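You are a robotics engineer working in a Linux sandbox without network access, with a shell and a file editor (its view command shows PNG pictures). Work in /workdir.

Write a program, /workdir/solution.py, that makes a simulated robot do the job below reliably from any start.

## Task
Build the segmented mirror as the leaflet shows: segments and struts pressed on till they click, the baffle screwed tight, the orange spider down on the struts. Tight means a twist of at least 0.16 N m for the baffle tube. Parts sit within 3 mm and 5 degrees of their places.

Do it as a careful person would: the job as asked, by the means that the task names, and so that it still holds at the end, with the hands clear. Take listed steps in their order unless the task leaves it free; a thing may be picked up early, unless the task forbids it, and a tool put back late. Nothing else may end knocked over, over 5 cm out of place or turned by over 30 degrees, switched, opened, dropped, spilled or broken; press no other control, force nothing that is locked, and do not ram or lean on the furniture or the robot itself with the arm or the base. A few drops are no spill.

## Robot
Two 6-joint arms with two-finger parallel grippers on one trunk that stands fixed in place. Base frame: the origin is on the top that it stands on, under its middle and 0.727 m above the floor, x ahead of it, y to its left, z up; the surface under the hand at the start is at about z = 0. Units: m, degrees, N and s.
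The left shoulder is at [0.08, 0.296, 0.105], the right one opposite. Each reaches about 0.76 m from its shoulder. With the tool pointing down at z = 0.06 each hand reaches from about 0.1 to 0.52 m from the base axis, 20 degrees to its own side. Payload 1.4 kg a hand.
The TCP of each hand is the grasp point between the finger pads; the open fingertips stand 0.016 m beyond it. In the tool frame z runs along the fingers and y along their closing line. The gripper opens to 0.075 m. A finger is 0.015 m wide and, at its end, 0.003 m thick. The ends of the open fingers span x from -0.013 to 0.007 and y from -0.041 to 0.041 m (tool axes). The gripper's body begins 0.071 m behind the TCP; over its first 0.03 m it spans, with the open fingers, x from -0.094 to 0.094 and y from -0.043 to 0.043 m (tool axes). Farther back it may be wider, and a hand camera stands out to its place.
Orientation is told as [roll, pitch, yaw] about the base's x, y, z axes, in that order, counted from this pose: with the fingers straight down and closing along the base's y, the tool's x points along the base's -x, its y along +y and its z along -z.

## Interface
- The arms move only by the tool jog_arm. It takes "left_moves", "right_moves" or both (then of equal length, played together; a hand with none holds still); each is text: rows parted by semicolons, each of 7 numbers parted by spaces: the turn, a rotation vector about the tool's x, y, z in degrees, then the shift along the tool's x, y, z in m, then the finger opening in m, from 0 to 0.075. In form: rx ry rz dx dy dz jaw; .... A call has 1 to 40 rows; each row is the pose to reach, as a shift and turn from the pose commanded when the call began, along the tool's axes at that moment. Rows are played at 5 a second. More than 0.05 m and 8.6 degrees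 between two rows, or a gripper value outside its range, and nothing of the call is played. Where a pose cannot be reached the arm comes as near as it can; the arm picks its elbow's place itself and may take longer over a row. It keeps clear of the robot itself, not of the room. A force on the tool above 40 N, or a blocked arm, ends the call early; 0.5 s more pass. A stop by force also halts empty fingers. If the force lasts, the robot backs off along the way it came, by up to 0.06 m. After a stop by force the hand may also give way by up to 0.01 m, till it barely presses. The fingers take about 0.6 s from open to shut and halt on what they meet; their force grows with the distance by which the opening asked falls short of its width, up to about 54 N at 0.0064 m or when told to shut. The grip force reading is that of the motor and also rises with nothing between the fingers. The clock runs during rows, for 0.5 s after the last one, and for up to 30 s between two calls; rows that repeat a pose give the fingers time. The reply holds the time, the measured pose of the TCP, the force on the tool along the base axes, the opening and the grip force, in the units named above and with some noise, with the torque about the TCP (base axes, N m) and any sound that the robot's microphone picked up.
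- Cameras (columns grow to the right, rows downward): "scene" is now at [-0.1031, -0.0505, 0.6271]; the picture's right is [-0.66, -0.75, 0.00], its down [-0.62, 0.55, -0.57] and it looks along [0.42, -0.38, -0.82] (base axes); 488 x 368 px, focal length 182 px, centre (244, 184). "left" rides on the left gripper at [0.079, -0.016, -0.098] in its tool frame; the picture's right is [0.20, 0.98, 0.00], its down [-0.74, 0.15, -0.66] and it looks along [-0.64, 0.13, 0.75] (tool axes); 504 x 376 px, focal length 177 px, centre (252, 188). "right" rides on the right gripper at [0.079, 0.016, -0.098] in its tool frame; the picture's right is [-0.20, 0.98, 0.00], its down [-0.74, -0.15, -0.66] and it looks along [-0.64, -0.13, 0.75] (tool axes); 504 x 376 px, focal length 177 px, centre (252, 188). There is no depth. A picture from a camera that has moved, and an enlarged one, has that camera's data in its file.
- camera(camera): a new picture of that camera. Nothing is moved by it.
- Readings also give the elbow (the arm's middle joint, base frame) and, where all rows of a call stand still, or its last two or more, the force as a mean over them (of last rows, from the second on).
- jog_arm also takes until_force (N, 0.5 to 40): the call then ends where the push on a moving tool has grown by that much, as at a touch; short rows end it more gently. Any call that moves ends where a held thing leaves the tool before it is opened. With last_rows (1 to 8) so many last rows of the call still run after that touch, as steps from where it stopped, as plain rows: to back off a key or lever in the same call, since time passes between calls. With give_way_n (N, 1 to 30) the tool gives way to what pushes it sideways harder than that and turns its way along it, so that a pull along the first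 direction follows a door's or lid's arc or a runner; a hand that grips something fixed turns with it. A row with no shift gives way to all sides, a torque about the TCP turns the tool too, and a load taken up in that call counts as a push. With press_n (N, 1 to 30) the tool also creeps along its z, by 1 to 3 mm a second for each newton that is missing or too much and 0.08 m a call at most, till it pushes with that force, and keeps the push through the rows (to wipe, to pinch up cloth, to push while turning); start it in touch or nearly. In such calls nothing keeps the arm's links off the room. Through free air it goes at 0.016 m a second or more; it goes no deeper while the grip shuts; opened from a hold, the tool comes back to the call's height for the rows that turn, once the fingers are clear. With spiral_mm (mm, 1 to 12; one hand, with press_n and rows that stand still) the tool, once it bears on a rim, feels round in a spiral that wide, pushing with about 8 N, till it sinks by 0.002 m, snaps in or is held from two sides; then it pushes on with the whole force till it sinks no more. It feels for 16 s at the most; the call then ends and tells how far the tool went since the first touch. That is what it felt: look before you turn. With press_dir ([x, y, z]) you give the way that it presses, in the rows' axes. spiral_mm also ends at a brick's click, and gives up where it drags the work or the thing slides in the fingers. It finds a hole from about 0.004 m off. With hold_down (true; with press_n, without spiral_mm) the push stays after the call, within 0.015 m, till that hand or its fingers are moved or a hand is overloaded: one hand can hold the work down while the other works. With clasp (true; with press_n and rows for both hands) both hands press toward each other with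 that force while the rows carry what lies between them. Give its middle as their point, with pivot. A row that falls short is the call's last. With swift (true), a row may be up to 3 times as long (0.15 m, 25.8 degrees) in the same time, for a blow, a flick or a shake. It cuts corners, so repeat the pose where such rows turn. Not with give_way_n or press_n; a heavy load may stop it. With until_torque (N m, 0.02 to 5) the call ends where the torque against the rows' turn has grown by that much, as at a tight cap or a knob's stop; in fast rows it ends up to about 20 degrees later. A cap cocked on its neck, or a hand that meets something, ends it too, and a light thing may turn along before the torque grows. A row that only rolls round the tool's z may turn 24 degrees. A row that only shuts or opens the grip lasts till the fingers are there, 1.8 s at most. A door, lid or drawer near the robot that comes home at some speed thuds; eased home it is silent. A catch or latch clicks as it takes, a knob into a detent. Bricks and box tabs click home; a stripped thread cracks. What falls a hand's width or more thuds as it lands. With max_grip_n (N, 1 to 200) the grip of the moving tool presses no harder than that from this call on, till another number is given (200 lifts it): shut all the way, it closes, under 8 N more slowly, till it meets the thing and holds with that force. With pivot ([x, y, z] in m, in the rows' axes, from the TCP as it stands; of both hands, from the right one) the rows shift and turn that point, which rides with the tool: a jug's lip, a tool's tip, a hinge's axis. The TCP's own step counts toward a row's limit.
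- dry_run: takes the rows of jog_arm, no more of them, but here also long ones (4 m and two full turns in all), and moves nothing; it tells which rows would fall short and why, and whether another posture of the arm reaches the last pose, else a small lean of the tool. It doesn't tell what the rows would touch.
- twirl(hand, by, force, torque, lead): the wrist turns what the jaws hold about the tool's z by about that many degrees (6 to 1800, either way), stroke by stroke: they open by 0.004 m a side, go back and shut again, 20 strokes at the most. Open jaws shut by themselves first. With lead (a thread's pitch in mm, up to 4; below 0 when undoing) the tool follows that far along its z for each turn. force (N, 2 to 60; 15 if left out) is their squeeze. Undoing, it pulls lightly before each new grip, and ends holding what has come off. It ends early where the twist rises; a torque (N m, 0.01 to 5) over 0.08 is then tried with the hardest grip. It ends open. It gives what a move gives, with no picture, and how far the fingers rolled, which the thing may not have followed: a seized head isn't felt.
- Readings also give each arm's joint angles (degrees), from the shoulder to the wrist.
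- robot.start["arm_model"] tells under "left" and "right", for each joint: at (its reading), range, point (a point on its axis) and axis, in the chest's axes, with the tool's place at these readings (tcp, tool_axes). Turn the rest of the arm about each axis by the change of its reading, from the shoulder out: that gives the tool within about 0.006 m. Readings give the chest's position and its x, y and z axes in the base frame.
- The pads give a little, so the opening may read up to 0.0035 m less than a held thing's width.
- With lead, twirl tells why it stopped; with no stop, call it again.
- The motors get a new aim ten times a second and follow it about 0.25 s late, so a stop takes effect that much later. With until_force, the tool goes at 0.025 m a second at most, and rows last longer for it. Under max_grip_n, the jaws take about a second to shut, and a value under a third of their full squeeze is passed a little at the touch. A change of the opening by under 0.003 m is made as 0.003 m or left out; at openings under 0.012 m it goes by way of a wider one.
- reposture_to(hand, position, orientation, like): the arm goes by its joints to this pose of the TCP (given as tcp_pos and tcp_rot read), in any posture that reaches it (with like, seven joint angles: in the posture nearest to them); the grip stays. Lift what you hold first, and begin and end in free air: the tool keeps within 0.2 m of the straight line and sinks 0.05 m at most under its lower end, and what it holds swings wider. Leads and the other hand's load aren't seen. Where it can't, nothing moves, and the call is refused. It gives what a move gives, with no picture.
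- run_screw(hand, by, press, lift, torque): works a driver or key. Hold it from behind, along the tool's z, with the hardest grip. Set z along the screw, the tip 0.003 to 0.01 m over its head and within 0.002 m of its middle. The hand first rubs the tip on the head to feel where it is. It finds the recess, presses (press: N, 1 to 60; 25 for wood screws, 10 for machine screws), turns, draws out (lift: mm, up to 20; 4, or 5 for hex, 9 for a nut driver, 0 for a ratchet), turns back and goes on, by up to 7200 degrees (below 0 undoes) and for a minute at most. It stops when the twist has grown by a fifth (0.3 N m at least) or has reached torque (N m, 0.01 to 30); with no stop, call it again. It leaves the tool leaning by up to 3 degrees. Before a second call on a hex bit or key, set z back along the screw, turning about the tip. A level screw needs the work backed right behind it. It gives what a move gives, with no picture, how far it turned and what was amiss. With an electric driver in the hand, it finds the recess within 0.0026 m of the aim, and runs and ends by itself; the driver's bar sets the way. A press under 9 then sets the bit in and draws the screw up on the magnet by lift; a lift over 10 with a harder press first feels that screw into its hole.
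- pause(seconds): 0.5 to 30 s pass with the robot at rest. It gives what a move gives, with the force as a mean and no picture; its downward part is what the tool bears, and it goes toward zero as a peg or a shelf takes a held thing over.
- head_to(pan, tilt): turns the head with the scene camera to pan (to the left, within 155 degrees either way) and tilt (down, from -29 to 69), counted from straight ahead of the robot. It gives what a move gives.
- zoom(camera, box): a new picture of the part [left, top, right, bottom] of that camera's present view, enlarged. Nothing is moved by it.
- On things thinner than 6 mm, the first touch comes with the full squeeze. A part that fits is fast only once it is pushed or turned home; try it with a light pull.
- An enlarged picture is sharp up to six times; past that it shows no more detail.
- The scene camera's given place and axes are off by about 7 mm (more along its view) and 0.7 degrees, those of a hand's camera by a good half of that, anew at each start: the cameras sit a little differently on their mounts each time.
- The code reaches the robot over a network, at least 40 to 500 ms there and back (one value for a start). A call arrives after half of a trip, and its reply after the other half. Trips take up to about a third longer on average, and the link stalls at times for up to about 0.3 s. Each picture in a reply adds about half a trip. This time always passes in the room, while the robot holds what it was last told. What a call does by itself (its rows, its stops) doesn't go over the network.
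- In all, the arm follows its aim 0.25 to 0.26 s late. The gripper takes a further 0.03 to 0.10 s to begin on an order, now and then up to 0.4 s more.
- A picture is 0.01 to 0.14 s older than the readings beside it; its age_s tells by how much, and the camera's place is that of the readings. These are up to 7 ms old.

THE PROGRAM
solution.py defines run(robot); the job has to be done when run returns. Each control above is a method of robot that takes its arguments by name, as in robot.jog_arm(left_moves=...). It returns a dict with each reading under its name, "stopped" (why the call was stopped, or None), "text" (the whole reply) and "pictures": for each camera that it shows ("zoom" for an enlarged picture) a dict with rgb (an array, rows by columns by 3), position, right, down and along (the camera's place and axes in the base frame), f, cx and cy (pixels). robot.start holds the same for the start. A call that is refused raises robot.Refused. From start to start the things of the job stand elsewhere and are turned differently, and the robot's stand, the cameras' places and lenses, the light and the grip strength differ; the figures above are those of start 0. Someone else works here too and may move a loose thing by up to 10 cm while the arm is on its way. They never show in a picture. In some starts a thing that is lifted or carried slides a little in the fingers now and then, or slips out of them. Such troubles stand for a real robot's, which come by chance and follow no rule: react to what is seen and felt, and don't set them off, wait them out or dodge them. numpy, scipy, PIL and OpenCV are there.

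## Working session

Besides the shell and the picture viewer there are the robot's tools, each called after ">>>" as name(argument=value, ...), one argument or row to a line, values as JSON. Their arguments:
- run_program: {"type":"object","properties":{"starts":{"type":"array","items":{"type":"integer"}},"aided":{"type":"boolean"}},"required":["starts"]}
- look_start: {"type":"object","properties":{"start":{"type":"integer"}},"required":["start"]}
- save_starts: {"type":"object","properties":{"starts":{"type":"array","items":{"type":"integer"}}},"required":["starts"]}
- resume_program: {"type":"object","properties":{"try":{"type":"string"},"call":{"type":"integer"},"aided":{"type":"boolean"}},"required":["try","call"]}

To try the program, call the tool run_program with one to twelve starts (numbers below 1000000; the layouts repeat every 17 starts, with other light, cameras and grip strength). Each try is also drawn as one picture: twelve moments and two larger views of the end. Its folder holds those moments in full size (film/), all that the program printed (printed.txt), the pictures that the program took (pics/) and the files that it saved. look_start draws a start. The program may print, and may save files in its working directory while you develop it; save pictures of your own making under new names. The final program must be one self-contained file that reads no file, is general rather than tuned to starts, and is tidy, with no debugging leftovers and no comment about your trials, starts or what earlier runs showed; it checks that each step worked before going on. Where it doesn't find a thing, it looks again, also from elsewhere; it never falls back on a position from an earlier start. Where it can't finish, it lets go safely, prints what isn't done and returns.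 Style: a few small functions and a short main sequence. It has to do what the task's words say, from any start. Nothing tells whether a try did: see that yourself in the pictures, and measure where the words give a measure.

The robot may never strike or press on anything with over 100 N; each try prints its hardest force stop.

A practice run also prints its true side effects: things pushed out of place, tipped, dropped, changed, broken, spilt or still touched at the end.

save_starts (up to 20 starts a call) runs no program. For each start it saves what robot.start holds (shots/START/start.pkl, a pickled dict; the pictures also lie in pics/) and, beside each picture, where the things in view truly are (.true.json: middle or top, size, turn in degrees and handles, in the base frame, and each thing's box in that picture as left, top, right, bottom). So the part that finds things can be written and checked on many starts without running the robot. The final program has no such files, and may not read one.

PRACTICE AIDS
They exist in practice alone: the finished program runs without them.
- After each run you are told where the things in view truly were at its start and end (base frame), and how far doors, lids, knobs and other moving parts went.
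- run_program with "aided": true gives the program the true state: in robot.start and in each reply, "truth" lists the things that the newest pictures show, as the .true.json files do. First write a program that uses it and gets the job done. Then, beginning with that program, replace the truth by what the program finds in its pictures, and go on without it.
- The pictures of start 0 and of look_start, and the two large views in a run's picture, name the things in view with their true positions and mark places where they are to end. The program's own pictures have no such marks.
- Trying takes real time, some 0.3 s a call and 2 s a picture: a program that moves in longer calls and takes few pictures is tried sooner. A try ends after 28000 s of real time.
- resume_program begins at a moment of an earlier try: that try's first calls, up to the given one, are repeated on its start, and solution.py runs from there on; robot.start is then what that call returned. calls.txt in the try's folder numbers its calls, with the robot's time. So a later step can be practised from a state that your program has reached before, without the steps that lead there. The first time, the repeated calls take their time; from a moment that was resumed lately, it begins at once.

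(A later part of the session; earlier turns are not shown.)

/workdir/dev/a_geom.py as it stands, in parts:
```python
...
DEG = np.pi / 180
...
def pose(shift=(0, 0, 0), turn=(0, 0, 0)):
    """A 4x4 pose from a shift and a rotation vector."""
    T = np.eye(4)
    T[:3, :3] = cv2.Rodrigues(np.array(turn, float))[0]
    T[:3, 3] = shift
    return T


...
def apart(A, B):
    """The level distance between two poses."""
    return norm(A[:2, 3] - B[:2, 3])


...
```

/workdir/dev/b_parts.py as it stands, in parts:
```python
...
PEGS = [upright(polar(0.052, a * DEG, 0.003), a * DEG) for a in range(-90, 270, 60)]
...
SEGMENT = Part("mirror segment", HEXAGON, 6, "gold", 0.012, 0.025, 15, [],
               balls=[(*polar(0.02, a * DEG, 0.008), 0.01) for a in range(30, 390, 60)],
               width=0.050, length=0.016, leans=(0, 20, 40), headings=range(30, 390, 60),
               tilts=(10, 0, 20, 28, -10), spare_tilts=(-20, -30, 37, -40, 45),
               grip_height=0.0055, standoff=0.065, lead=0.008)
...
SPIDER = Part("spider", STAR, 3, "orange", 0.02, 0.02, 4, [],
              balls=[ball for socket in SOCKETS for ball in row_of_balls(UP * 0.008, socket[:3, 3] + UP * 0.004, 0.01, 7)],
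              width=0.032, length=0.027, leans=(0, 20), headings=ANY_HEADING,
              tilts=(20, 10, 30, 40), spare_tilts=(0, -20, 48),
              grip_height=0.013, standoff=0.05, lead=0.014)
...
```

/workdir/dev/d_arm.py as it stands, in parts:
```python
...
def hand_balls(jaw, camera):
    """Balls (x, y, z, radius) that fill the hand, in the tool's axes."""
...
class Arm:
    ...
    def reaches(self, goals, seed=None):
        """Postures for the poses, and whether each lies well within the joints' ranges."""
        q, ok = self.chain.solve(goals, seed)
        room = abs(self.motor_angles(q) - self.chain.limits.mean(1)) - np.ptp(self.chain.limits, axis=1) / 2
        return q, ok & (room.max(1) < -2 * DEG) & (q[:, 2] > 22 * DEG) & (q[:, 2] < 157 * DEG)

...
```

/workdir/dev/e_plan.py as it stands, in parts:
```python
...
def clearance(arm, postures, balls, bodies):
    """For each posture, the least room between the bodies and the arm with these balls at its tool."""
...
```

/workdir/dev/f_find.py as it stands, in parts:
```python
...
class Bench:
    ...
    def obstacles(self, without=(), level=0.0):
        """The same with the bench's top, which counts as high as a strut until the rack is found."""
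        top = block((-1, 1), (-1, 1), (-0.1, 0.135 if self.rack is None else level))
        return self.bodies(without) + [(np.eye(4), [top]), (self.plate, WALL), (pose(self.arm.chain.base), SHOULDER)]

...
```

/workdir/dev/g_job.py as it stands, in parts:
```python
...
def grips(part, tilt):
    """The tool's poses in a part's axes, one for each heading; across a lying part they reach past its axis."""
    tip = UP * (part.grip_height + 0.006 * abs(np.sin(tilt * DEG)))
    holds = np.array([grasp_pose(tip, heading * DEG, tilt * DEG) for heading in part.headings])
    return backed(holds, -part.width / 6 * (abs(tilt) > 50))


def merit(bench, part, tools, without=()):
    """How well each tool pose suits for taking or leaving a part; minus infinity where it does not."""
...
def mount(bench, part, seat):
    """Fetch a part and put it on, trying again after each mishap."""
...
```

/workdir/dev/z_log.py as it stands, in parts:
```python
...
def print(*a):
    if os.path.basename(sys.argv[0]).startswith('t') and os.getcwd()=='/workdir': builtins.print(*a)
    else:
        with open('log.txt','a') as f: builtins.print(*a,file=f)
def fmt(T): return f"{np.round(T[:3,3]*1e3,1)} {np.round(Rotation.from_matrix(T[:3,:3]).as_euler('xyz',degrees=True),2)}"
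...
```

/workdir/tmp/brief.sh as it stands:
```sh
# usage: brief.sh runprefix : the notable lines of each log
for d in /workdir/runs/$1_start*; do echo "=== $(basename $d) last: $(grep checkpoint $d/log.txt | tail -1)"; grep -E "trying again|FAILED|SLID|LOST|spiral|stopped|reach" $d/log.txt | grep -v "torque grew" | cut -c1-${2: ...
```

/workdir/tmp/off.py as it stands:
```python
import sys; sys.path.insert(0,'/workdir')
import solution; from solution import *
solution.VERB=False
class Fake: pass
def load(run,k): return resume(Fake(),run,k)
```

>>> run_program(
  starts=[15,16,1,2,3],
  aided=true,
)

```text
start 15: the program ran to its end; ended at 782 s after 536 calls; force stops 0; side effects: none; picture: runs/025_start15/film.png
truly, at the start (base frame, m): secondary mirror spider middle [0.562, -0.651, 0.014], turned -179.0 degrees; mirror segment middle [0.152, -0.172, 0.008], turned 149.0 degrees; mirror segment middle [0.251, -0.06, 0.008], turned -154.0 degrees; mirror segment middle [0.092, -0.091, 0.008], turned -3.0 degrees; mirror segment middle [0.274, -0.28, 0.008], turned 46.0 degrees; mirror segment middle [0.362, -0.135, 0.008], turned -41.0 degrees; mirror segment middle [0.137, 0.002, 0.008], turned -78.0 degrees; baffle tube middle [0.385, -0.375, 0.028], turned -155.0 degrees; carbon strut middle [0.513, -0.4, 0.069], turned -45.0 degrees; carbon strut middle [0.548, -0.435, 0.069], turned -45.0 degrees; carbon strut middle [0.583, -0.47, 0.069], turned -45.0 degrees; leaflet middle [0.51, -0.033, 0.133], turned -47.0 degrees
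truly, at the end (base frame, m): secondary mirror spider middle [0.417, -0.277, 0.159], turned -165.0 degrees; mirror segment middle [0.36, -0.268, 0.04], turned -164.0 degrees; mirror segment middle [0.447, -0.291, 0.04], turned -165.0 degrees; mirror segment middle [0.373, -0.218, 0.04], turned -105.0 degrees; mirror segment middle [0.424, -0.204, 0.04], turned 15.0 degrees; mirror segment middle [0.397, -0.305, 0.04], turned -165.0 degrees; mirror segment middle [0.46, -0.241, 0.04], turned -105.0 degrees; baffle tube middle [0.41, -0.255, 0.056], turned -137.0 degrees; carbon strut middle [0.323, -0.231, 0.094], turned -17.0 degrees; carbon strut middle [0.474, -0.191, 0.094], turned -1.0 degrees; carbon strut middle [0.433, -0.341, 0.094], turned -30.0 degrees; leaflet middle [0.51, -0.033, 0.133], turned -47.0 degrees

start 16: the program ran to its end; ended at 752 s after 475 calls; force stops 0; side effects: none; picture: runs/025_start16/film.png
truly, at the start (base frame, m): secondary mirror spider middle [0.618, -0.625, 0.014], turned 81.0 degrees; mirror segment middle [0.376, -0.415, 0.008], turned -8.0 degrees; mirror segment middle [0.318, -0.064, 0.008], turned 23.0 degrees; mirror segment middle [0.25, -0.171, 0.008], turned -63.0 degrees; mirror segment middle [0.259, 0.02, 0.008], turned -104.0 degrees; mirror segment middle [0.204, -0.319, 0.008], turned 156.0 degrees; mirror segment middle [0.105, -0.1, 0.008], turned -158.0 degrees; baffle tube middle [0.395, -0.517, 0.028], turned -86.0 degrees; carbon strut middle [0.513, -0.4, 0.069], turned -45.0 degrees; carbon strut middle [0.548, -0.435, 0.069], turned -45.0 degrees; carbon strut middle [0.583, -0.47, 0.069], turned -45.0 degrees; coil shield middle [-0.113, 0.156, 0.01], turned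 -45.0 degrees
truly, at the end (base frame, m): secondary mirror spider middle [0.618, -0.625, 0.014], turned 81.0 degrees; mirror segment middle [0.373, -0.218, 0.04], turned 14.0 degrees; mirror segment middle [0.46, -0.241, 0.04], turned 15.0 degrees; mirror segment middle [0.447, -0.291, 0.04], turned -105.0 degrees; mirror segment middle [0.424, -0.204, 0.04], turned -165.0 degrees; mirror segment middle [0.397, -0.305, 0.04], turned -165.0 degrees; mirror segment middle [0.36, -0.268, 0.04], turned -165.0 degrees; baffle tube middle [0.41, -0.255, 0.056], turned -33.0 degrees; carbon strut middle [0.474, -0.191, 0.094], turned 0.0 degrees; carbon strut middle [0.323, -0.231, 0.094], turned -16.0 degrees; carbon strut middle [0.433, -0.341, 0.094], turned -30.0 degrees; coil shield middle [-0.113, 0.156, 0.01], turned -45.0 degrees; leaflet middle [0.611, -0.124, 0.133], turned -43.0 degrees

start 1: the program ran to its end; ended at 824 s after 546 calls; force stops 0; side effects: none; picture: runs/025_start1/film.png
truly, at the start (base frame, m): secondary mirror spider middle [0.429, -0.556, 0.014], turned 114.0 degrees; mirror segment middle [0.282, -0.052, 0.008], turned -124.0 degrees; mirror segment middle [0.219, 0.014, 0.008], turned -151.0 degrees; mirror segment middle [0.2, -0.321, 0.008], turned 29.0 degrees; mirror segment middle [0.149, -0.048, 0.008], turned 2.0 degrees; mirror segment middle [-0.042, -0.1, 0.008], turned -137.0 degrees; mirror segment middle [0.139, -0.179, 0.008], turned -74.0 degrees; baffle tube middle [0.279, -0.395, 0.028], turned 179.0 degrees; carbon strut middle [0.442, -0.329, 0.069], turned -45.0 degrees; carbon strut middle [0.477, -0.364, 0.069], turned -45.0 degrees; carbon strut middle [0.513, -0.4, 0.069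], turned -45.0 degrees; leaflet middle [0.542, -0.062, 0.133], turned -53.0 degrees
truly, at the end (base frame, m): secondary mirror spider middle [0.346, -0.206, 0.159], turned -165.0 degrees; mirror segment middle [0.353, -0.134, 0.04], turned 134.0 degrees; mirror segment middle [0.376, -0.221, 0.04], turned -165.0 degrees; mirror segment middle [0.289, -0.197, 0.04], turned 135.0 degrees; mirror segment middle [0.39, -0.17, 0.04], turned -45.0 degrees; mirror segment middle [0.326, -0.234, 0.04], turned 135.0 degrees; mirror segment middle [0.303, -0.147, 0.04], turned 14.0 degrees; baffle tube middle [0.339, -0.184, 0.056], turned -149.0 degrees; carbon strut middle [0.363, -0.271, 0.094], turned -45.0 degrees; carbon strut middle [0.403, -0.12, 0.094], turned 15.0 degrees; carbon strut middle [0.252, -0.161, 0.094], turned -1.0 degrees; leaflet middle [0.542, -0.062, 0.133], turned -53.0 degrees

start 2: the program ran to its end; ended at 677 s after 529 calls; force stops 0; side effects: none; picture: runs/025_start2/film.png
truly, at the start (base frame, m): secondary mirror spider middle [0.492, -0.609, 0.014], turned -174.0 degrees; mirror segment middle [0.169, 0.064, 0.008], turned -65.0 degrees; mirror segment middle [0.32, -0.135, 0.008], turned 53.0 degrees; mirror segment middle [0.319, -0.392, 0.008], turned 100.0 degrees; mirror segment middle [0.264, -0.047, 0.008], turned -121.0 degrees; mirror segment middle [0.163, -0.184, 0.008], turned 53.0 degrees; mirror segment middle [0.071, -0.12, 0.008], turned 94.0 degrees; baffle tube middle [0.382, -0.45, 0.028], turned 160.0 degrees; carbon strut middle [0.513, -0.4, 0.069], turned -45.0 degrees; carbon strut middle [0.548, -0.435, 0.069], turned -45.0 degrees; carbon strut middle [0.583, -0.47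, 0.069], turned -45.0 degrees
truly, at the end (base frame, m): secondary mirror spider middle [0.416, -0.277, 0.159], turned -165.0 degrees; mirror segment middle [0.447, -0.291, 0.04], turned -105.0 degrees; mirror segment middle [0.36, -0.268, 0.04], turned 15.0 degrees; mirror segment middle [0.373, -0.218, 0.04], turned 135.0 degrees; mirror segment middle [0.46, -0.241, 0.04], turned -105.0 degrees; mirror segment middle [0.397, -0.305, 0.04], turned 15.0 degrees; mirror segment middle [0.424, -0.204, 0.04], turned 15.0 degrees; baffle tube middle [0.41, -0.255, 0.056], turned -157.0 degrees; carbon strut middle [0.323, -0.231, 0.094], turned -15.0 degrees; carbon strut middle [0.474, -0.191, 0.094], turned 0.0 degrees; carbon strut middle [0.433, -0.341, 0.094], turned -31.0 degrees; leaflet middle [0.62, -0.119, 0.133], turned -45.0 degrees; coil shield middle [-0.113, 0.156, 0.01], turned -45.0 degrees

start 3: the program ran to its end; ended at 753 s after 501 calls; force stops 0; side effects: none; picture: runs/025_start3/film.png
truly, at the start (base frame, m): secondary mirror spider middle [0.191, -0.715, 0.014], turned -8.0 degrees; mirror segment middle [0.167, -0.164, 0.008], turned 172.0 degrees; mirror segment middle [0.295, -0.195, 0.008], turned 156.0 degrees; mirror segment middle [0.159, -0.063, 0.008], turned -59.0 degrees; mirror segment middle [0.253, -0.041, 0.008], turned -63.0 degrees; mirror segment middle [0.064, -0.11, 0.008], turned -33.0 degrees; mirror segment middle [0.223, 0.055, 0.008], turned -10.0 degrees; baffle tube middle [0.35, -0.524, 0.028], turned 15.0 degrees; carbon strut middle [0.23, -0.495, 0.069], turned -90.0 degrees; carbon strut middle [0.23, -0.545, 0.069], turned -90.0 degrees; carbon strut middle [0.23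, -0.595, 0.069], turned -90.0 degrees; leaflet middle [0.5, -0.387, 0.133], turned -88.0 degrees; coil shield middle [0.18, 0.34, 0.01], turned -90.0 degrees
truly, at the end (base frame, m): secondary mirror spider middle [0.249, -0.3, 0.159], turned 30.0 degrees; mirror segment middle [0.305, -0.346, 0.04], turned 150.0 degrees; mirror segment middle [0.215, -0.346, 0.04], turned 31.0 degrees; mirror segment middle [0.215, -0.294, 0.04], turned -150.0 degrees; mirror segment middle [0.305, -0.294, 0.04], turned -150.0 degrees; mirror segment middle [0.26, -0.268, 0.04], turned -90.0 degrees; mirror segment middle [0.26, -0.372, 0.04], turned -90.0 degrees; baffle tube middle [0.26, -0.32, 0.056], turned 91.0 degrees; carbon strut middle [0.215, -0.242, 0.094], turned -44.0 degrees; carbon strut middle [0.35, -0.32, 0.094], turned -13.0 degrees; carbon strut middle [0.215, -0.398, 0.094], turned -60.0 degrees; coil shield middle [0.18, 0.34, 0.01], turned -90.0 degrees; leaflet middle [0.5, -0.387, 0.133], turned -88.0 degrees
```

```bash
cd /workdir; sh tmp/brief.sh 024 200 14; sh tmp/brief.sh 025 200 14; grep -h "seated spider\|seated baffle" runs/02[45]_start*/log.txt
```

```text
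=== 024_start14 last: == checkpoint 6 call 263 clock 329.4
the baffle does not get tight; trying again
   . 640.8 tool [ 432.  -256.9  136.2] [  -0.34   -0.03 -102.14] F [-1.4  0.4 -2.2] w 0.0454 0.0 ['right hand out of reach, approached as far as the arm can: row 3 (row 3: joint 4 at its end (1 is at 
no baffle tube can be gripped; trying again
FAILED the baffle tube could not be put on
=== 024_start4 last: == checkpoint 6 call 282 clock 386.2
the baffle does not get tight; trying again
   . 761.4 tool [ 428.6 -258.6  136.7] [-0.46 -0.16 74.11] F [-5.1 -0.6 -2.5] w 0.0448 0.0 ['right hand out of reach, approached as far as the arm can: row 3 (row 3: joint 4 at its end (1 is at the sh
no baffle tube can be gripped; trying again
FAILED the baffle tube could not be put on
=== 024_start5 last: == checkpoint 5 call 223 clock 284.4
the mirror segment did not click; trying again
      spiral [3.1 2.8 8.8] [ 3.7  -2.54  3.28] ['chest position: [-0.0, -0.0, 0.1049]', 'chest axes: [[1.0, 0.0, 0.0001], [0.0, 1.0, 0.0001], [-0.0001, -0.0001, 1.0]]', 'head pan, tilt: [19.8, 51.3]']
the mirror segment does not find its seat; trying again
FAILED the mirror segment could not be put on
=== 024_start6 last: == checkpoint 10 call 472 clock 715.4
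there is no spot to put the spider down; trying again
   . 744.8 tool [ 626.6 -554.9  139.1] [ -0.16 -46.28 -17.52] F [ 5.5 -3.  -0.2] w 0.0305 56.1 ['right hand out of reach, approached as far as the arm can: row 1 (row 1: the arm is stretched; short by
there is no spot to put the spider down; trying again
FAILED the spider could not be put on
=== 024_start7 last: == checkpoint 10 call 506 clock 714.9
no spider can be gripped; trying again
   . 740.7 tool [ 291.6 -386.6  331.8] [ -0.56 -40.63   0.75] F [ 0.7  0.3 -2.2] w 0.0216 0.0 ['right hand out of reach, approached as far as the arm can: row 3 (row 3: joint 4 at its end (1 is at the
FAILED the spider could not be put on
=== 024_start8 last: == checkpoint 11 call 511 clock 740.2
   . 320.3 tool [209.4 110.2  71.6] [  0.01 -19.67  58.96] F [-1.9 -5.5 -1.1] w 0.0634 0.1 ['right hand out of reach, approached as far as the arm can: row 3 (row 3: the arm would meet the other arm; 
the hand was stopped on its way to the mirror segment; trying again
   . 340.8 tool [226.8 125.   49.3] [  0.26 -27.8  118.66] F [ 0.1  1.3 -3.4] w 0.0493 57.4 ['right hand out of reach, approached as far as the arm can: row 4 (row 4: the arm would meet the other arm;
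=== 025_start1 last: == checkpoint 11 call 546 clock 823.9
    held [-1.2 -0.6  2.9] [3.25 0.02 1.11] 0.59 66 | [-0.5 -0.   1.8] [0.53 7.52 0.17] 0.96 107 | SLID
the mirror segment was not where it had been; trying again
    held [ 1.1  0.5 -2.6] [-3.   -0.06 -0.82] 0.51 58 | [ 1.2  0.  -2.9] [-0.38 -8.15 -0.99] 0.67 80 | SLID
    held [-1.9 -0.8  4.5] [2.06 0.04 0.74] 0.66 71 | [-0.9 -0.1  3.3] [0.52 7.66 1.07] 0.90 96 | SLID
=== 025_start15 last: == checkpoint 11 call 536 clock 781.5
    held [-3.5  0.3 -0.3] [-0.7  -0.02  2.48] 0.38 72 | [1.5 0.7 1.6] [  0.28 -20.28   0.65] 0.90 157 | SLID
=== 025_start16 last: == checkpoint 10 call 457 clock 725.0
no spider can be gripped; trying again
   . 749.8 tool [ 313.8 -335.1  305.7] [ -1.14 -30.8   -1.39] F [2.1 1.  3.4] w 0.0216 0.1 ['right hand out of reach, approached as far as the arm can: row 2 (row 2: joint 4 at its end (1 is at the sh
no spider can be gripped; trying again
   . 752.3 tool [ 311.3 -335.1  306.3] [ -1.15 -31.1   -1.39] F [ 1.3 -0.4  3.6] w 0.0216 0.0 ['right hand out of reach, approached as far as the arm can: row 2 (row 2: joint 4 at its end (1 is at the
FAILED the spider could not be put on
=== 025_start2 last: == checkpoint 11 call 529 clock 676.5
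=== 025_start3 last: == checkpoint 11 call 501 clock 752.5
    held [ 2.8  0.2 -6.2] [-0.37 -0.08 -3.34] 0.38 73 | [ 0.7 -0.2  0.4] [  0.18 -14.62   0.44] 0.87 161 | SLID
    seated baffle tube [ 0.2 -0.6 -4.3] [ 0.59 -0.05  0.22] 0.79 82
    seated baffle tube [-0.4 -0.3 -4.2] [ 0.02 -0.63 -0.03] 0.67 60
    seated baffle tube [ 0.3 -0.3 -2.8] [-0.4  -0.18 -0.08] 0.66 59
    seated spider [ 1.  -0.5  1.9] [-0.44 -0.23 -0.02] 0.9 210
    seated baffle tube [ 0.9 -0.4 -4.8] [ 0.25  0.61 -0.17] 0.61 56
    seated spider [-0.2 -0.7  2. ] [-0.29  0.57 -0.5 ] 0.88 189
    seated baffle tube [ 0.5 -0.3 -3.8] [-0.06 -0.53  0.08] 0.74 67
    seated spider [-0.2  0.3  2.2] [ 0.19 -0.2   0.11] 0.8 221
    seated baffle tube [ 0.6 -0.4 -4.9] [ 0.5   0.67 -0.  ] 0.74 67
    seated baffle tube [ 0.1 -0.  -1.9] [-0.74 -0.52  0.18] 0.64 58
    seated spider [ 0.3 -0.7  2.3] [-0.08  0.1  -0.02] 0.81 169
    seated baffle tube [-0.1 -0.8 -4. ] [ 0.38 -0.08  0.03] 0.78 78
    seated spider [-0.2 -0.6  2.7] [-0.69  0.44  0.18] 0.84 170
```

```bash
cd /workdir; for s in 4 14; do echo == $s; awk '/checkpoint 6/{f=1} f' runs/024_start$s/log.txt | grep -v "^    baffle tube 0\|^    mirror segment 0\|^    strut rack 0" | cut -c1-200 | head -70; done
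```

```text
== 4
== checkpoint 6 call 282 clock 386.2
  choose baffle tube [ 187.  -180.7    0.1] [-0.05  0.69  0.97] tilt 0 score 1.25
    locate [-1.3  1.3 -1. ] [ 0.07 -0.69 -1.28] 0.97 108 0.98
    locate [0.2 0.6 0.4] [ 0.    0.   -2.78] 0.98 112 0.99
    held [-0.5  0.2 -0.8] [-0.39  0.1   0.34] 0.87 125 | [-1.8 -0.1  0.3] [-0.7   1.62 -0.05] 0.88 126 | 
    held [ 0.1 -0.1 -0.1] [-0.2   0.01 -0.01] 0.81 88 | [ 2.1  0.2 -1.8] [ 0.07 -2.15  0.1 ] 0.85 92 | 
      plate [-0.6 -0.8 -0.3] [-0.01  0.01 -0.13] 0.94 393
    held [ 0.2  0.  -0.2] [-0.17  0.01  0.26] 0.65 72 | [ 1.4  0.1 -1.2] [-0.33 -1.09  0.02] 0.68 75 | 
      plate [-0.6 -1.5  0. ] [ 0.18  0.14 -0.14] 0.9 399
    held [-0.3 -0.1  0.2] [0.31 0.   0.05] 0.67 74 | [ 1.8  0.2 -1.5] [ 0.58 -2.22  0.14] 0.66 73 | 
      plate [-0.4 -1.  -0.1] [ 0.1   0.15 -0.14] 0.87 416
      lower [ 0.5  0.5 14. ] lag 0.3 [1.9 0.2 1.6]
      lower [-0.8 -0.5 11.6] lag -0.1 [4.9 0.7 0.5]
      lower [-0.1  0.1 10.8] lag 1.1 [1.7 0.2 0.5]
      lower [ 0.3 -0.9  8.7] lag 1.0 [1.8 1.  0.6]
      lower [0.2 0.1 6.7] lag 1.0 [ 0.7 -0.6  1.5]
      lower [ 0.3 -0.1  5.7] lag 2.0 [ 0.1 -0.7  1. ]
      lower [0.  0.1 3.1] lag 1.4 [2.4 0.2 1.6]
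      lower [0.  0.7 2. ] lag 2.3 [8.  1.3 7.2]
      lower [0.2 0.1 1.5] lag 3.7 [ 7.8  1.7 10.5]
      lower [ 0.3 -0.4  1.3] lag 5.4 [ 6.9  2.7 13.2]
      stroke 50 True [0.07, -0.09, 0.05] [-5.2 -2.5 -0.9] [ 0.2 -0.  49.3] [ 179.87    0.12 -132.86]
      stroke 99 True [0.03, 0.2, 0.04] [ 0.5  0.8 -0.6] [-0.  -0.4 48.8] [ 179.97    0.19 -132.55]
      stroke 148 True [-0.01, -0.04, 0.06] [-4.  -0.4  0.4] [-0.6 -1.  49.8] [-179.83   -0.02 -132.47]
      stroke 197 True [0.07, 0.21, 0.06] [4.5 0.2 0.6] [-0.7 -0.5 48.9] [-179.84    0.31 -132.85]
      stroke 247 True [-0.02, 0.09, 0.06] [-2.2  0.1  0.1] [-0.  -0.4 49.4] [-179.83    0.3  -132.75]
      stroke 296 True [-0.18, -0.08, 0.07] [-6.7 -0.2 -2.4] [-0.4 -0.6 49.1] [-179.83    0.2  -132.66]
      stroke 346 True [-0.06, -0.02, 0.07] [-5.3 -1.2 -0.6] [-0.6 -0.9 49.6] [-179.83   -0.   -132.67]
      stroke 395 True [0.11, -0.1, 0.09] [-5.7 -1.3 -0.2] [-0.3 -0.2 49.2] [-179.73    0.3  -132.65]
      stroke 444 True [-0.13, -0.03, 0.08] [-4.5 -0.2  0.9] [-0.5 -0.9 49.5] [-179.83    0.01 -132.87]
      stroke 494 True [-0.01, -0.03, 0.07] [-2.5 -0.5 -0.7] [-0.4 -0.8 49.9] [-179.93    0.1  -132.66]
      stroke 543 True [0.05, 0.29, 0.06] [2.7 0.4 4. ] [-0.1 -0.3 50.4] [-179.43    0.19 -132.36]
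      stroke 593 True [0.11, -0.14, 0.04] [-6.3 -2.2 -0.1] [ 0.2  0.5 48.9] [-179.84    0.13 -132.86]
      stroke 642 True [-0.01, -0.17, 0.08] [-5.6 -1.8 -2.3] [ 0.3  0.3 50.4] [-179.74    0.32 -132.85]
      stroke 692 True [-0.04, -0.16, 0.07] [-5.6 -1.7 -0.6] [-0.3 -0.4 49. ] [-179.94    0.32 -132.95]
      stroke 741 True [-0.03, 0.32, 0.03] [ 1.5  0.8 -0.8] [ 0.2  0.8 49.1] [-179.64    0.4  -132.55]
      stroke 791 True [-0.02, -0.04, 0.08] [0.6 1.  0.2] [-0.  -0.4 49.7] [-179.83    0.11 -132.76]
      stroke 840 True [0.09, -0.01, 0.06] [-3.8 -1.9 -1.6] [-0.1  1.1 48.1] [-179.84    0.32 -132.75]
      stroke 890 True [0.1, 0.12, 0.06] [-4.3 -1.6  0.3] [ 0.   0.3 49.4] [-179.73    0.2  -132.56]
      stroke 939 True [0.09, 0.27, 0.08] [-2.6 -0.9 -0.1] [-0.1 -0.1 49.8] [-179.43    0.18 -132.26]
      stroke 988 True [0.08, 0.03, 0.03] [-1.7 -1.8 -0.1] [-0.1  0.4 49.3] [-179.73    0.2  -132.56]
      stroke 1038 True [0.06, -0.05, 0.06] [1.2 1.2 3.2] [ 0.   0.1 50.6] [-179.33    0.11 -132.47]
      stroke 1085 True [-0.06, 0.1, 0.35] [-4.3 -0.3  0.3] [-0.2 -0.4 49.8] [-179.71    0.07 -130.96]
      stroke 1132 True [-0.08, 0.1, 0.47] [-5.4  0.8 -3.5] [ 2.6  2.4 50.3] [-179.91    0.78 -129.7 ]
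      stroke 1179 True [0.01, 0.0, 0.49] [-5.1 -0.2  0.2] [ 0.8  0.  51.3] [ 179.99    0.68 -130.01]
      stroke 1226 True [0.13, -0.18, 0.44] [-5.2 -0.5 -1.7] [ 1.1  0.2 50.9] [ 179.89    0.43 -130.53]
      stroke 1273 True [0.06, -0.1, 0.49] [-6.2 -0.1  0. ] [ 0.8  0.2 50.1] [ 179.79    0.28 -129.93]
      stroke 1320 True [0.0, 0.1, 0.52] [-4.4  0.4  1.4] [ 2.4  2.5 50.7] [-179.81    0.39 -129.53]
      stroke 1367 True [-0.04, 0.1, 0.45] [-5.9 -2.2 -4.4] [-3.3 -3.5 49.9] [ 179.92   -1.02 -130.13]
      stroke 1414 True [0.01, 0.02, 0.44] [-5.  -0.2 -1.2] [ 0.9  0.7 51. ] [-179.91    0.12 -130.15]
      stroke 1460 True [0.05, 0.11, 0.48] [-3.6 -0.1  0. ] [ 0.4  0.1 50.6] [-179.51    0.75 -129.61]
the baffle does not get tight; trying again
   . 761.4 tool [ 428.6 -258.6  136.7] [-0.46 -0.16 74.11] F [-5.1 -0.6 -2.5] w 0.0448 0.0 ['right hand out of reach, approached as far as the arm can: row 3 (row 3: joint 4 at its end (1 is at the sh
no baffle tube can be gripped; trying again
no baffle tube can be gripped; trying again
no baffle tube can be gripped; trying again
no baffle tube can be gripped; trying again
no baffle tube can be gripped; trying again
no baffle tube can be gripped; trying again
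no baffle tube can be gripped; trying again
no baffle tube can be gripped; trying again
FAILED the baffle tube could not be put on
== 14
== checkpoint 6 call 263 clock 329.4
  choose baffle tube [ 740.8 -377.2    1.4] [-0.09 -0.7   3.26] tilt 55 score -2.6
    locate [-5.3 -4.5  2.1] [0.12 0.7  2.44] 0.98 121 0.94
    locate [-0.4  0.6  0.5] [ 0.    0.   -4.12] 0.99 118 0.95
    held [-2.   0.6  1.9] [ 0.1  -0.04  0.03] 0.83 131 | [-1.9  0.7  1.5] [ 0.03 -1.06 -0.27] 0.83 131 | 
  put_down [ 395.5 -478.3    0. ] [ 0.  0. 17.]
    held [ 0.1  0.2 -0.2] [-0.04 -0.06 -0.14] 0.80 130 | [ 0.3  0.3 -0.6] [ 0.12 -1.25 -0.34] 0.78 126 | 
      lower [-0.6  0.9  7.5] lag -0.2 [-0.2  0.   3. ]
      lower [-1.   0.9  6.1] lag 0.5 [-0.2 -0.4  1.5]
      lower [-0.9 -0.4  4. ] lag 0.4 [ 0.1 -0.1  2.2]
      lower [-0.8  0.3  2. ] lag 0.4 [ 1.  -0.3  1.4]
      lower [0.5 0.2 0.4] lag 0.7 [-0.5 -0.5  2.4]
      lower [ 2.6 -1.1  0.2] lag 2.2 [ 0.4 -1.5  3.8]
      lower [ 3.  -1.6  0.3] lag 4.1 [ 2.7 -1.8  2.4]
  choose baffle tube [ 398.5 -479.9    0.3] [ 0.    0.   17.12] tilt 0 score 0.93
    locate [0.4 2.  1.6] [ 0.    0.   -2.61] 1.0 112 0.95
    locate [ 0.3 -0.3  0.3] [0.   0.   2.87] 1.0 114 0.97
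    held [-0.2 -0.5  0.2] [ 0.07 -0.    0.43] 0.94 135 | [-0.  -0.4  0.1] [ 0.08 -0.17  0.69] 0.92 132 | 
    held [ 0.  -0.1 -0.1] [-0.09  0.02  0.64] 0.89 95 | [-12.6   0.    9.5] [ 0.67 16.51 -0.14] 0.64 65 | 
      plate [0.1 0.9 0.1] [ 0.1   0.22 -0.03] 0.94 390
    held [ 0.2  0.1 -0.1] [0.02 0.02 0.88] 0.84 92 | [ 0.1  0.  -0.1] [-0.08  0.12  0.64] 0.85 93 | 
      plate [0.2 0.7 0.1] [ 0.11  0.16 -0.08] 0.93 410
    held [-0.1 -0.  -0. ] [-0.07  0.01  0.67] 0.77 86 | [-1.  -0.4  0.1] [-0.74  1.27  0.67] 0.79 85 | 
      plate [-0.6 -0.5  0.2] [ 0.13  0.14 -0.24] 0.93 437
      lower [ 0.4  0.6 15.4] lag 1.4 [-0.4  0.7  0.9]
      lower [-0.6 -0.1 12.8] lag 0.9 [0.6 0.3 0.6]
      lower [-0.1  0.  10.6] lag 0.7 [-0.5  0.5  1.1]
      lower [-0.5 -0.1  7.7] lag -0.2 [-4.2 -0.1  0.4]
      lower [-0.2 -0.2  5.9] lag 0.0 [2.6 1.3 1.5]
      lower [ 0.6 -0.1  5.2] lag 1.2 [ 0.7 -0.3  0.8]
      lower [-0.4 -0.2  2.1] lag 0.2 [2.8 0.5 3.6]
      lower [-0.5  0.4  1.7] lag 1.8 [5.1 1.5 6.3]
      lower [-0.5 -0.1  1.3] lag 3.4 [ 5.9  0.7 11. ]
      lower [-0.6  0.6  1.2] lag 5.2 [ 5.9  0.5 13.9]
      stroke 10 True [0.08, -0.34, 0.02] [ 2.6 -1.6  1.4] [-1.5  0.4 49.5] [-179.99    0.01  122.18]
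      stroke 19 True [-0.05, 0.07, 0.09] [0.6 0.4 1.6] [-1.2  0.6 49.9] [179.71  -0.19 122.01]
      stroke 29 True [-0.05, -0.26, 0.06] [-2.4  0.9  0.8] [-1.1  0.8 49.6] [179.79  -0.27 122.21]
      stroke 38 True [-0.03, -0.01, 0.07] [4.2 0.2 1. ] [-0.9  0.4 49.2] [179.88  -0.26 122.31]
      stroke 48 True [-0.04, -0.21, 0.07] [ 3.8 -1.1 -0.1] [-1.3  0.7 49.8] [179.89  -0.27 122.21]
      stroke 57 True [-0.03, -0.24, 0.07] [ 1.7 -0.1 -0.8] [-1.   0.6 49.7] [179.9   -0.18 122.1 ]
      stroke 67 True [-0.02, -0.09, 0.09] [3.3 0.1 1.7] [-1.5  0.9 50.4] [179.78  -0.26 122.31]
      stroke 76 True [0.01, -0.23, 0.06] [ 3.7 -0.9  1. ] [-1.3  0.5 49.9] [179.89  -0.17 122.3 ]
      stroke 85 True [-0.07, -0.03, 0.07] [3.5 0.  0.7] [-0.9  0.3 50. ] [179.78  -0.25 122.31]
      stroke 95 True [-0.01, -0.04, 0.11] [ 4.  -0.6  1. ] [-1.3  0.5 49.5] [179.8   -0.08 122.19]
      stroke 104 True [-0.07, -0.03, 0.07] [5.  1.1 2.9] [-0.9  0.4 49.4] [179.87  -0.25 122.41]
      stroke 113 True [0.0, -0.07, 0.09] [ 3.8 -0.4 -0.1] [-0.9  0.1 49.7] [179.87  -0.24 122.41]
      stroke 123 True [-0.03, -0.17, 0.06] [4.1 0.2 2.2] [-1.1  0.2 49.9] [179.89  -0.16 122.3 ]
      stroke 132 True [-0.06, -0.08, 0.08] [ 4.8 -0.1  3.5] [-0.8  0.1 50.4] [179.78  -0.25 122.31]
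      stroke 141 True [-0.12, 0.06, 0.08] [4.7 0.  2.5] [-0.9 -0.2 50. ] [179.68  -0.24 122.32]
      stroke 150 True [-0.1, -0.16, 0.1] [ 3.7 -0.4  1.1] [-0.9  0.3 49.9] [179.87  -0.24 122.41]
      stroke 160 True [-0.13, -0.07, 0.09] [4.2 0.2 2.5] [-0.6 -0.6 50.4] [179.9   -0.07 122.09]
      stroke 169 True [-0.02, -0.25, 0.09] [2.7 0.8 1. ] [-0.6 -0.2 50.5] [-179.93   -0.14  122.49]
      stroke 178 True [-0.05, -0.1, 0.07] [ 4.3 -0.3  1.2] [-0.9 -0.1 49.9] [179.89  -0.18 122.1 ]
      stroke 188 True [0.0, 0.33, 0.08] [ 5.9 -0.1  1.8] [-0.7 -0.5 49.9] [179.6   -0.06 122.1 ]
      stroke 197 True [0.03, 0.03, 0.08] [-1.7 -0.3  0. ] [-0.9 -0.5 50.6] [179.79  -0.27 122.01]
      stroke 206 True [-0.17, 0.02, 0.04] [5.4 0.5 2.7] [-0.6 -0.4 50.4] [179.68  -0.24 122.22]
      stroke 216 True [-0.06, -0.24, 0.1] [ 2.9 -0.4  1. ] [-0.1 -0.8 50.4] [179.97  -0.14 122.39]
      stroke 225 True [-0.09, -0.02, 0.06] [ 4.8 -0.5  1.7] [-1.  -0.  50.8] [179.82  -0.1  121.89]
      stroke 235 True [-0.03, -0.09, 0.07] [ 4.1 -0.2  0.9] [-0.5 -0.2 50.2] [179.99  -0.06 122.29]
      stroke 244 True [-0.05, -0.15, 0.12] [4.8 0.7 2.1] [-0.4 -0.2 50.4] [179.98  -0.16 122.2 ]
      stroke 253 True [0.06, -0.02, 0.07] [ 4.6 -0.5  1.7] [-1.1 -0.5 50.3] [179.79  -0.17 122.1 ]
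      stroke 263 True [-0.08, -0.12, 0.07] [ 4.3 -0.6  1.2] [-0.8 -0.5 50.3] [179.79  -0.15 122.2 ]
      stroke 272 True [0.02, -0.13, 0.06] [ 4.3 -0.7  2.8] [-1.3 -0.1 51.3] [179.58  -0.13 122.41]
      stroke 281 True [-0.02, -0.35, 0.07] [ 3.8 -0.2  1.3] [-0.7 -0.2 50.9] [179.87  -0.03 122.59]
the baffle does not get tight; trying again
   . 640.8 tool [ 432.  -256.9  136.2] [  -0.34   -0.03 -102.14] F [-1.4  0.4 -2.2] w 0.0454 0.0 ['right hand out of reach, approached as far as the arm can: row 3 (row 3: joint 4 at its end (1 is at 
no baffle tube can be gripped; trying again
no baffle tube can be gripped; trying again
no baffle tube can be gripped; trying again
no baffle tube can be gripped; trying again
```

```bash
cd /workdir; awk '/checkpoint 5/{f=1} f' runs/024_start5/log.txt | cut -c1-200 | head -90
```

```text
== checkpoint 5 call 223 clock 284.4
  choose mirror segment [119.  161.    0.2] [ 0.01  0.02 40.8 ] tilt -10 score 0.26
    locate [ 0.7  0.8 -3.6] [-0.01 -0.02  0.2 ] 0.75 97 0.98
    locate [-0.6  0.8  3.7] [ 0.    0.   -0.26] 0.82 112 0.93
    held [-0.2  0.2 -0.8] [ 0.52  0.04 -0.12] 0.83 167 | [-0.2  0.1 -0.9] [ 0.3   0.86 -0.21] 0.80 160 | 
    held [-0.1  0.1  0.3] [ 0.25 -0.02 -0.01] 0.85 112 | [0.  0.1 0.3] [-0.   -0.79  0.  ] 0.82 107 | 
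      plate [-0.4  1.3  1.2] [ 0.26 -0.13  0.13] 0.83 390
    held [ 0.1 -0.  -0.1] [ 0.28 -0.01  0.02] 0.90 119 | [ 0.1  0.  -0.1] [ 0.29 -0.58  0.05] 0.86 114 | 
      plate [-1.1  1.9  1.2] [ 0.39 -0.16 -0.09] 0.84 373
    held [-0. -0.  0.] [ 0.27 -0.01 -0.04] 0.90 96 | [ 0.  -0.   0.2] [ 0.17 -0.93 -0.05] 0.90 96 | 
      plate [-0.9  1.5  0.9] [ 0.35 -0.2  -0.04] 0.82 355
      lower [ 0.1  0.2 11.1] lag 0.6 [ 0.  -0.4  1.8]
      lower [-0.5 -0.4  8.6] lag 0.1 [0.8 1.1 0.3]
      lower [0.2 0.1 7.1] lag 0.6 [-0.2  0.9  1.1]
      lower [0.1 0.2 5. ] lag 0.5 [0.7 0.7 1.6]
      lower [ 0.1 -0.1  2.4] lag -0.1 [-2.1  0.2 -0.4]
      lower [0.2 0.1 1.3] lag 0.8 [5.7 2.1 6.5]
      lower [ 0.4 -0.2  1. ] lag 2.4 [ 6.3  2.7 11.3]
      lower [ 0.3 -0.1  0.7] lag 4.1 [ 5.8  2.2 13.9]
      lower [ 0.1 -0.3  0.1] lag 5.5 [ 1.2  3.6 16.8]
      press [ 5.6  3.9 19.3] []
      press [ 4.1  4.2 20.9] []
      press [ 5.9  4.4 23.9] []
      press [ 4.3  4.  25. ] []
      press [ 6.1  5.2 27.6] []
      press [ 6.6  5.6 29.9] []
      press [ 7.1  6.  29.3] []
      press [ 7.3  5.4 32. ] []
the mirror segment did not click; trying again
    held [-0.1  0.  -0.1] [-0.42  0.    0.27] 0.81 111 | [-0.1 -0.  -0.1] [-0.56  0.39  0.14] 0.80 109 | 
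      plate [-0.5 -0.7 -0.1] [ 0.05 -0.03 -0.21] 0.86 257
    held [-0.  -0.1  0.1] [-0.41  0.01 -0.22] 0.83 114 | [-0.  -0.1 -0.1] [-0.3   0.68 -0.31] 0.81 113 | 
      plate [ 0.1 -1.   0.1] [-0.01  0.05 -0.14] 0.84 255
    held [ 0.2 -0.1 -0.1] [-0.42 -0.01 -0.06] 0.74 83 | [ 0.3 -0.1  0. ] [-0.44 -1.07  0.03] 0.73 82 | 
      plate [ 0.3 -1.2 -0.1] [-0.02  0.    0.05] 0.86 267
      lower [-0.2 -0.9 11. ] lag 0.7 [ 1.4 -0.7  0.5]
      lower [-0.3 -0.8  8.9] lag 0.7 [-0.1  0.   1.6]
      lower [ 0.2 -0.3  6.2] lag 0.0 [-1.4 -1.1 -0.6]
      lower [-0.7 -0.3  5.4] lag 1.2 [ 3.6 -0.9  2.6]
      lower [-0.8 -0.4  3.6] lag 1.4 [ 0.  -1.   0.5]
      lower [-0.9 -0.1  1.7] lag 1.6 [ 0.1 -1.9  5.1]
      lower [-1.1 -0.1  1.4] lag 3.3 [ 2.3 -3.6  9.9]
      lower [-0.7  0.1  0.8] lag 4.7 [ 0.3 -4.3 14.2]
      lower [-1.   0.2  0.5] lag 6.4 [ 1.6 -5.5 18.5]
      press [ 0.  -6.3 19.9] []
      press [ 0.1 -7.6 24. ] []
      press [-0.8 -5.9 26.5] []
      press [-0.6 -6.9 26.4] []
      press [ 0.2 -7.9 27.4] []
      press [ 2.2 -9.3 30.4] []
      press [ 1.3 -9.  33.5] []
the mirror segment did not click; trying again
    held [-0.1  0.1  0. ] [ 0.72 -0.01  0.23] 0.87 114 | [-0.1  0.1  0.1] [ 0.53 -0.75  0.19] 0.86 113 | 
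      plate [-0.2  1.3  1.1] [ 0.36 -0.16  0.19] 0.86 394
    held [ 0.1  0.  -0.1] [0.28 0.   0.1 ] 0.89 117 | [ 0.1  0.  -0.2] [0.35 0.15 0.13] 0.85 112 | 
      plate [-0.2  1.2  1.5] [ 0.46 -0.14  0.18] 0.85 390
    held [ 0.  -0.   0.1] [ 0.24 -0.   -0.14] 0.91 112 | [ 0.  -0.   0.1] [ 0.19 -0.32 -0.26] 0.90 111 | 
      plate [-0.7  1.1  0.9] [ 0.35 -0.17  0.08] 0.86 380
      lower [-0.2  0.3 10.1] lag -0.7 [-1.  -0.6  0.1]
      lower [-0.2  0.   8.1] lag -0.7 [-0.7 -1.7  0.1]
      lower [-0.1  0.   6.7] lag -0.1 [ 0.  -0.5  0.5]
      lower [-0.1  0.4  4.6] lag -0.1 [-0.2 -0.1  0.3]
      lower [ 0.2 -0.3  2.4] lag -0.3 [ 0.  -0.1  0.8]
      lower [0.2 0.2 1.2] lag 0.5 [1.1 0.3 3.4]
      lower [0.1 0.2 0.9] lag 2.2 [4.4 0.6 8.3]
      lower [-0.  -0.4  0.7] lag 3.9 [ 5.9  3.1 12.7]
      lower [ 0.1 -0.6  0.2] lag 5.4 [ 4.4  3.3 15.8]
      press [ 5.6  3.3 18.7] []
      press [ 2.9  3.8 20.1] []
      press [ 3.8  3.3 21.8] []
      press [ 5.4  4.2 26.1] []
      press [ 3.   5.5 26. ] []
      press [ 5.7  4.5 28.3] []
      press [ 6.3  5.9 28.9] []
      press [ 5.9  7.2 31.4] []
      press [ 6.9  7.7 33.5] []
the mirror segment did not click; trying again
    held [-0.1 -0.  -0. ] [-0.28  0.    0.14] 0.82 113 | [1.  0.1 0.6] [ -0.33 -10.18   0.31] 0.54 72 | 
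      plate [-0.3 -0.7  0. ] [ 0.11  0.02 -0.17] 0.85 253
    held [-0. -0.  0.] [-0.13 -0.01 -0.11] 0.83 114 | [-0. -0. -0.] [ 0.05  0.19 -0.1 ] 0.78 109 | 
      plate [-0.3 -0.7  0.1] [-0.02  0.04 -0.17] 0.86 259
    held [0.  0.  0.1] [-0.37 -0.01  0.06] 0.71 80 | [0.1 0.  0.2] [-0.4  -0.83  0.02] 0.73 82 | 
      plate [ 0.2 -1.1 -0. ] [-0.02  0.02 -0.02] 0.85 263
      lower [-0.4 -1.  11.3] lag 1.2 [ 1.   0.3 -0.2]
      lower [-0.5 -0.1  9.1] lag 1.0 [ 0.4 -0.5  0.7]
      lower [-0.6 -0.3  7.6] lag 1.5 [-0.7  0.8  2.3]
      lower [-0.1 -0.3  5.6] lag 1.5 [1.6 0.1 3.3]
      lower [-0.8 -0.   4.6] lag 2.6 [-1.6 -2.1  6.4]
      lower [-0.9 -0.2  1.9] lag 1.9 [ 1.4 -1.7  5.4]
      lower [-1.  -0.1  1.5] lag 3.5 [-1.1 -2.2  8.1]
```

```bash
cd /workdir; grep -h -B1 "proof" runs/02[345]_start*/log.txt | grep -v "^--" | cut -c1-120 | head -50; cat > tmp/t1.py <<'E'
from off import *
b=load('024_start5',5)
place=b.plate@PEGS[5]
arm=b.arm
for tilt in (-10,0,10,20,28):
    holds=grips(SEGMENT,tilt); tools=place@holds
    q,ok=arm.reaches(tools)
    print(tilt,ok,[np.round(clearance(arm,q,hand_balls(w,arm.mount[:3,3]),b.obstacles((),-0.006))*1e3,1) for w in (0.048,0.056,0.064)])
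for run in ('023_start12','024_start6','024_start7','025_start16'):
    b=load(run,10); arm=b.arm; t=[t for t in b.loose if t.kind is SPIDER][0]
    print(run,fmt(t.pose),apart(t.pose,pose(arm.chain.base)))
    for tilt in (40,44,48,52):
        tools=t.pose@grips(SPIDER,tilt); q,ok=arm.reaches(tools)
        print('  ',tilt,np.round(q[ok,2]/DEG),np.round(clearance(arm,q[ok],hand_balls(.046,arm.mount[:3,3]),b.obstacles([t.pose],-0.006))*1e3,1) if ok.any() else '', np.round(merit(b,SPIDER,tools,[t.pose])[ok],1))
E
cd /workdir; PYTHONPATH=tmp python3 tmp/t1.py
```

```text
      stroke 1039 False [-0.17, 0.12, -0.17] [-4.2 -0.1  0.5] [ 1.5 -2.4 48.2] [179.87   1.02 134.94]
      proof [-0.19, 0.11, 0.35]
      stroke 1012 False [-0.05, -0.03, 0.04] [-1.4  0.6 -0.5] [ 0.6 -1.3 48.7] [179.97   0.4  135.69]
      proof [-0.2, -0.1, 0.43]
      stroke -995 False [-0.11, -0.02, -0.02] [-3.3  0.7 -0.4] [-1.9 -0.1 49.2] [179.88  -0.17 145.19]
      proof [-0.38, 0.06, 0.53]
      stroke 1031 False [-0.17, 0.1, -0.16] [5.1 1.4 1.4] [ 0.2 -2.3 49. ] [179.82   1.95  81.32]
      proof [-0.02, -0.17, 0.27]
      stroke 1048 False [-0.08, 0.07, -0.2] [4.3 2.  2. ] [ 1.9  0.5 50.1] [ 179.35    0.6  -157.71]
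      proof [0.07, -0.18, 0.29]
      stroke 1064 False [-0.06, 0.06, -0.18] [4.5 3.  3.1] [ 1.3  0.  49.8] [ 179.55    0.48 -158.01]
      proof [0.0, -0.37, 0.36]
      stroke 989 False [0.01, -0.02, -0.1] [ 2.4 -0.1  0.6] [-1.  -0.4 50.6] [ 179.72    0.23 -151.03]
      proof [-0.04, -0.08, 0.37]
      stroke -1059 False [-0.07, 0.12, -0.03] [ 1.1  1.1 -0.1] [-0.8 -0.5 49.8] [179.64   0.72  59.3 ]
      proof [-0.17, 0.46, 0.5]
      stroke 1021 False [0.02, -0.01, -0.06] [-0.2  0.1 -0.4] [-0.4 -0.8 50. ] [-180.      0.86  110.84]
      proof [-0.3, -0.04, 0.37]
      stroke 1034 False [-0.08, 0.05, -0.12] [-1.8  0.4 -1.1] [-0.7 -1.1 49.5] [179.68   0.62  50.66]
      proof [-0.33, 0.09, 0.38]
      stroke 1007 False [0.0, 0.02, -0.04] [-0.1 -0.6 -0.9] [ 0.  -0.6 50.3] [-179.92    0.19  139.92]
      proof [-0.22, 0.03, 0.45]
      stroke 1017 False [0.05, -0.04, -0.05] [-3.5 -1.5 -2.3] [ 1.3 -1.8 49.2] [-179.54    0.6   164.57]
      proof [-0.18, 0.03, 0.41]
      stroke 1028 False [0.0, -0.08, -0.06] [-5.7 -0.2  0.1] [-0.3 -1.3 49.3] [-179.76    0.33  160.98]
      proof [-0.09, -0.01, 0.42]
      stroke 1017 False [-0.03, 0.0, 0.03] [ 4.6 -0.4  1.5] [ 0.6 -1.8 49.4] [-179.45    0.24  144.1 ]
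      proof [-0.18, 0.02, 0.47]
      stroke 1019 False [-0.06, -0.02, 0.02] [-3.1  0.5 -0.4] [ 0.4 -0.2 48.4] [179.88   0.12 140.46]
      proof [-0.3, 0.06, 0.51]
      stroke 993 False [-0.03, -0.03, -0.12] [-2.   0.4 -0.7] [-0.1  1.3 50.1] [179.51  -0.04  89.26]
      proof [-0.26, 0.08, 0.44]Traceback (most recent call last):
  File "/workdir/tmp/t1.py", line 1, in <module>
    from off import *
  File "/workdir/tmp/off.py", line 2, in <module>
    import solution; from solution import *
    ^^^^^^^^^^^^^^^
  File "/workdir/solution.py", line 11, in <module>
    import cv2
ModuleNotFoundError: No module named 'cv2'
```

```bash
cd /workdir; python3 tmp/t1.py
```

```text
-10 [ True  True False False  True  True] [array([-1.8, -0.2, -1.8, -1.8, -0.2, -1.8]), array([-4.6,  1.8, -4.6, -4.6,  1.8, -4.6]), array([-8.6,  2.8, -8.6, -8.6,  2.8, -8.6])]
0 [ True  True False False  True  True] [array([-1.8,  1.1, -1.8, -1.8,  1.1, -1.8]), array([-4.6,  3.1, -4.6, -4.6,  3.1, -4.6]), array([-8.6,  4.5, -8.6, -8.6,  4.5, -8.6])]
10 [ True  True False False  True  True] [array([-1.8,  3.3, -1.8, -1.8,  3.3, -1.8]), array([-4.6,  4.8, -4.6, -4.6,  4.8, -4.6]), array([-8.6,  5.2, -8.6, -8.6,  5.2, -8.6])]
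20 [ True  True False False  True  True] [array([-1.8,  4.6, -1.8, -1.8,  4.6, -1.8]), array([-4.6,  6.6, -4.6, -4.6,  6.6, -4.6]), array([-8.6,  5.3, -8.6, -8.6,  5.3, -8.6])]
28 [ True  True False False False  True] [array([-1.8,  3.7, -1.8, -1.8,  3.7, -1.8]), array([-4.6,  5.4, -4.6, -4.6,  5.4, -4.6]), array([-8.6,  5.3, -8.6, -8.6,  5.3, -8.6])]
023_start12 [ 602.3 -640.     0.5] [ 0.28 -0.09 78.78] 0.6399947725981128
   40 [30. 31.] [19.5 19.5] [-inf -inf]
   44 [37. 47. 48. 40.] [19.4 19.4 19.4 19.4] [-inf  0.8  0.8  0.8]
   48 [25. 50. 58. 59. 53. 35.] [-1.  15.5 19.4 19.4 19.3 19.3] [-inf  0.8  0.8  0.8  0.8 -inf]
   52 [40. 58. 65. 66. 60. 46.] [-1.3 12.4 12.4 12.5 12.5 12.4] [-inf  0.8  0.8  0.8  0.8  0.7]
024_start6 [ 647.7 -567.2    0.3] [-0.29 -0.12 11.21] 0.6455716674027601
   40 [25. 27.] [ 8.7 19.2] [-inf -inf]
   44 [34. 45. 46. 38.] [-2.1  7.7 19.1 19.1] [-inf  0.5  0.8 -inf]
   48 [31. 48. 57. 57. 51.] [19.  -3.6  7.  19.1 19.1] [-inf -inf  0.3  0.8  0.8]
   52 [44. 36. 56. 64. 64. 59.] [ 9.7  0.9 -4.2 -4.2  9.4  9.5] [ 0.7 -inf -inf -inf  0.8  0.8]
024_start7 [ 679.7 -592.1   -0.2] [ -0.25  -0.42 105.91] 0.6850877477842322
   40 []  []
   44 []  []
   48 []  []
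   52 [36. 33.] [2.7 7.9] [-inf -inf]
025_start16 [ 648.3 -622.3    0. ] [-0.05  0.09 51.97] 0.6707786238719198
   40 []  []
   44 []  []
   48 [37. 38. 23.] [18.8 18.8 18.8] [-inf -inf -inf]
   52 [36. 48. 49. 40.] [-4.9  8.3  8.4  8.5] [-inf  0.8  0.8  0.8]
```

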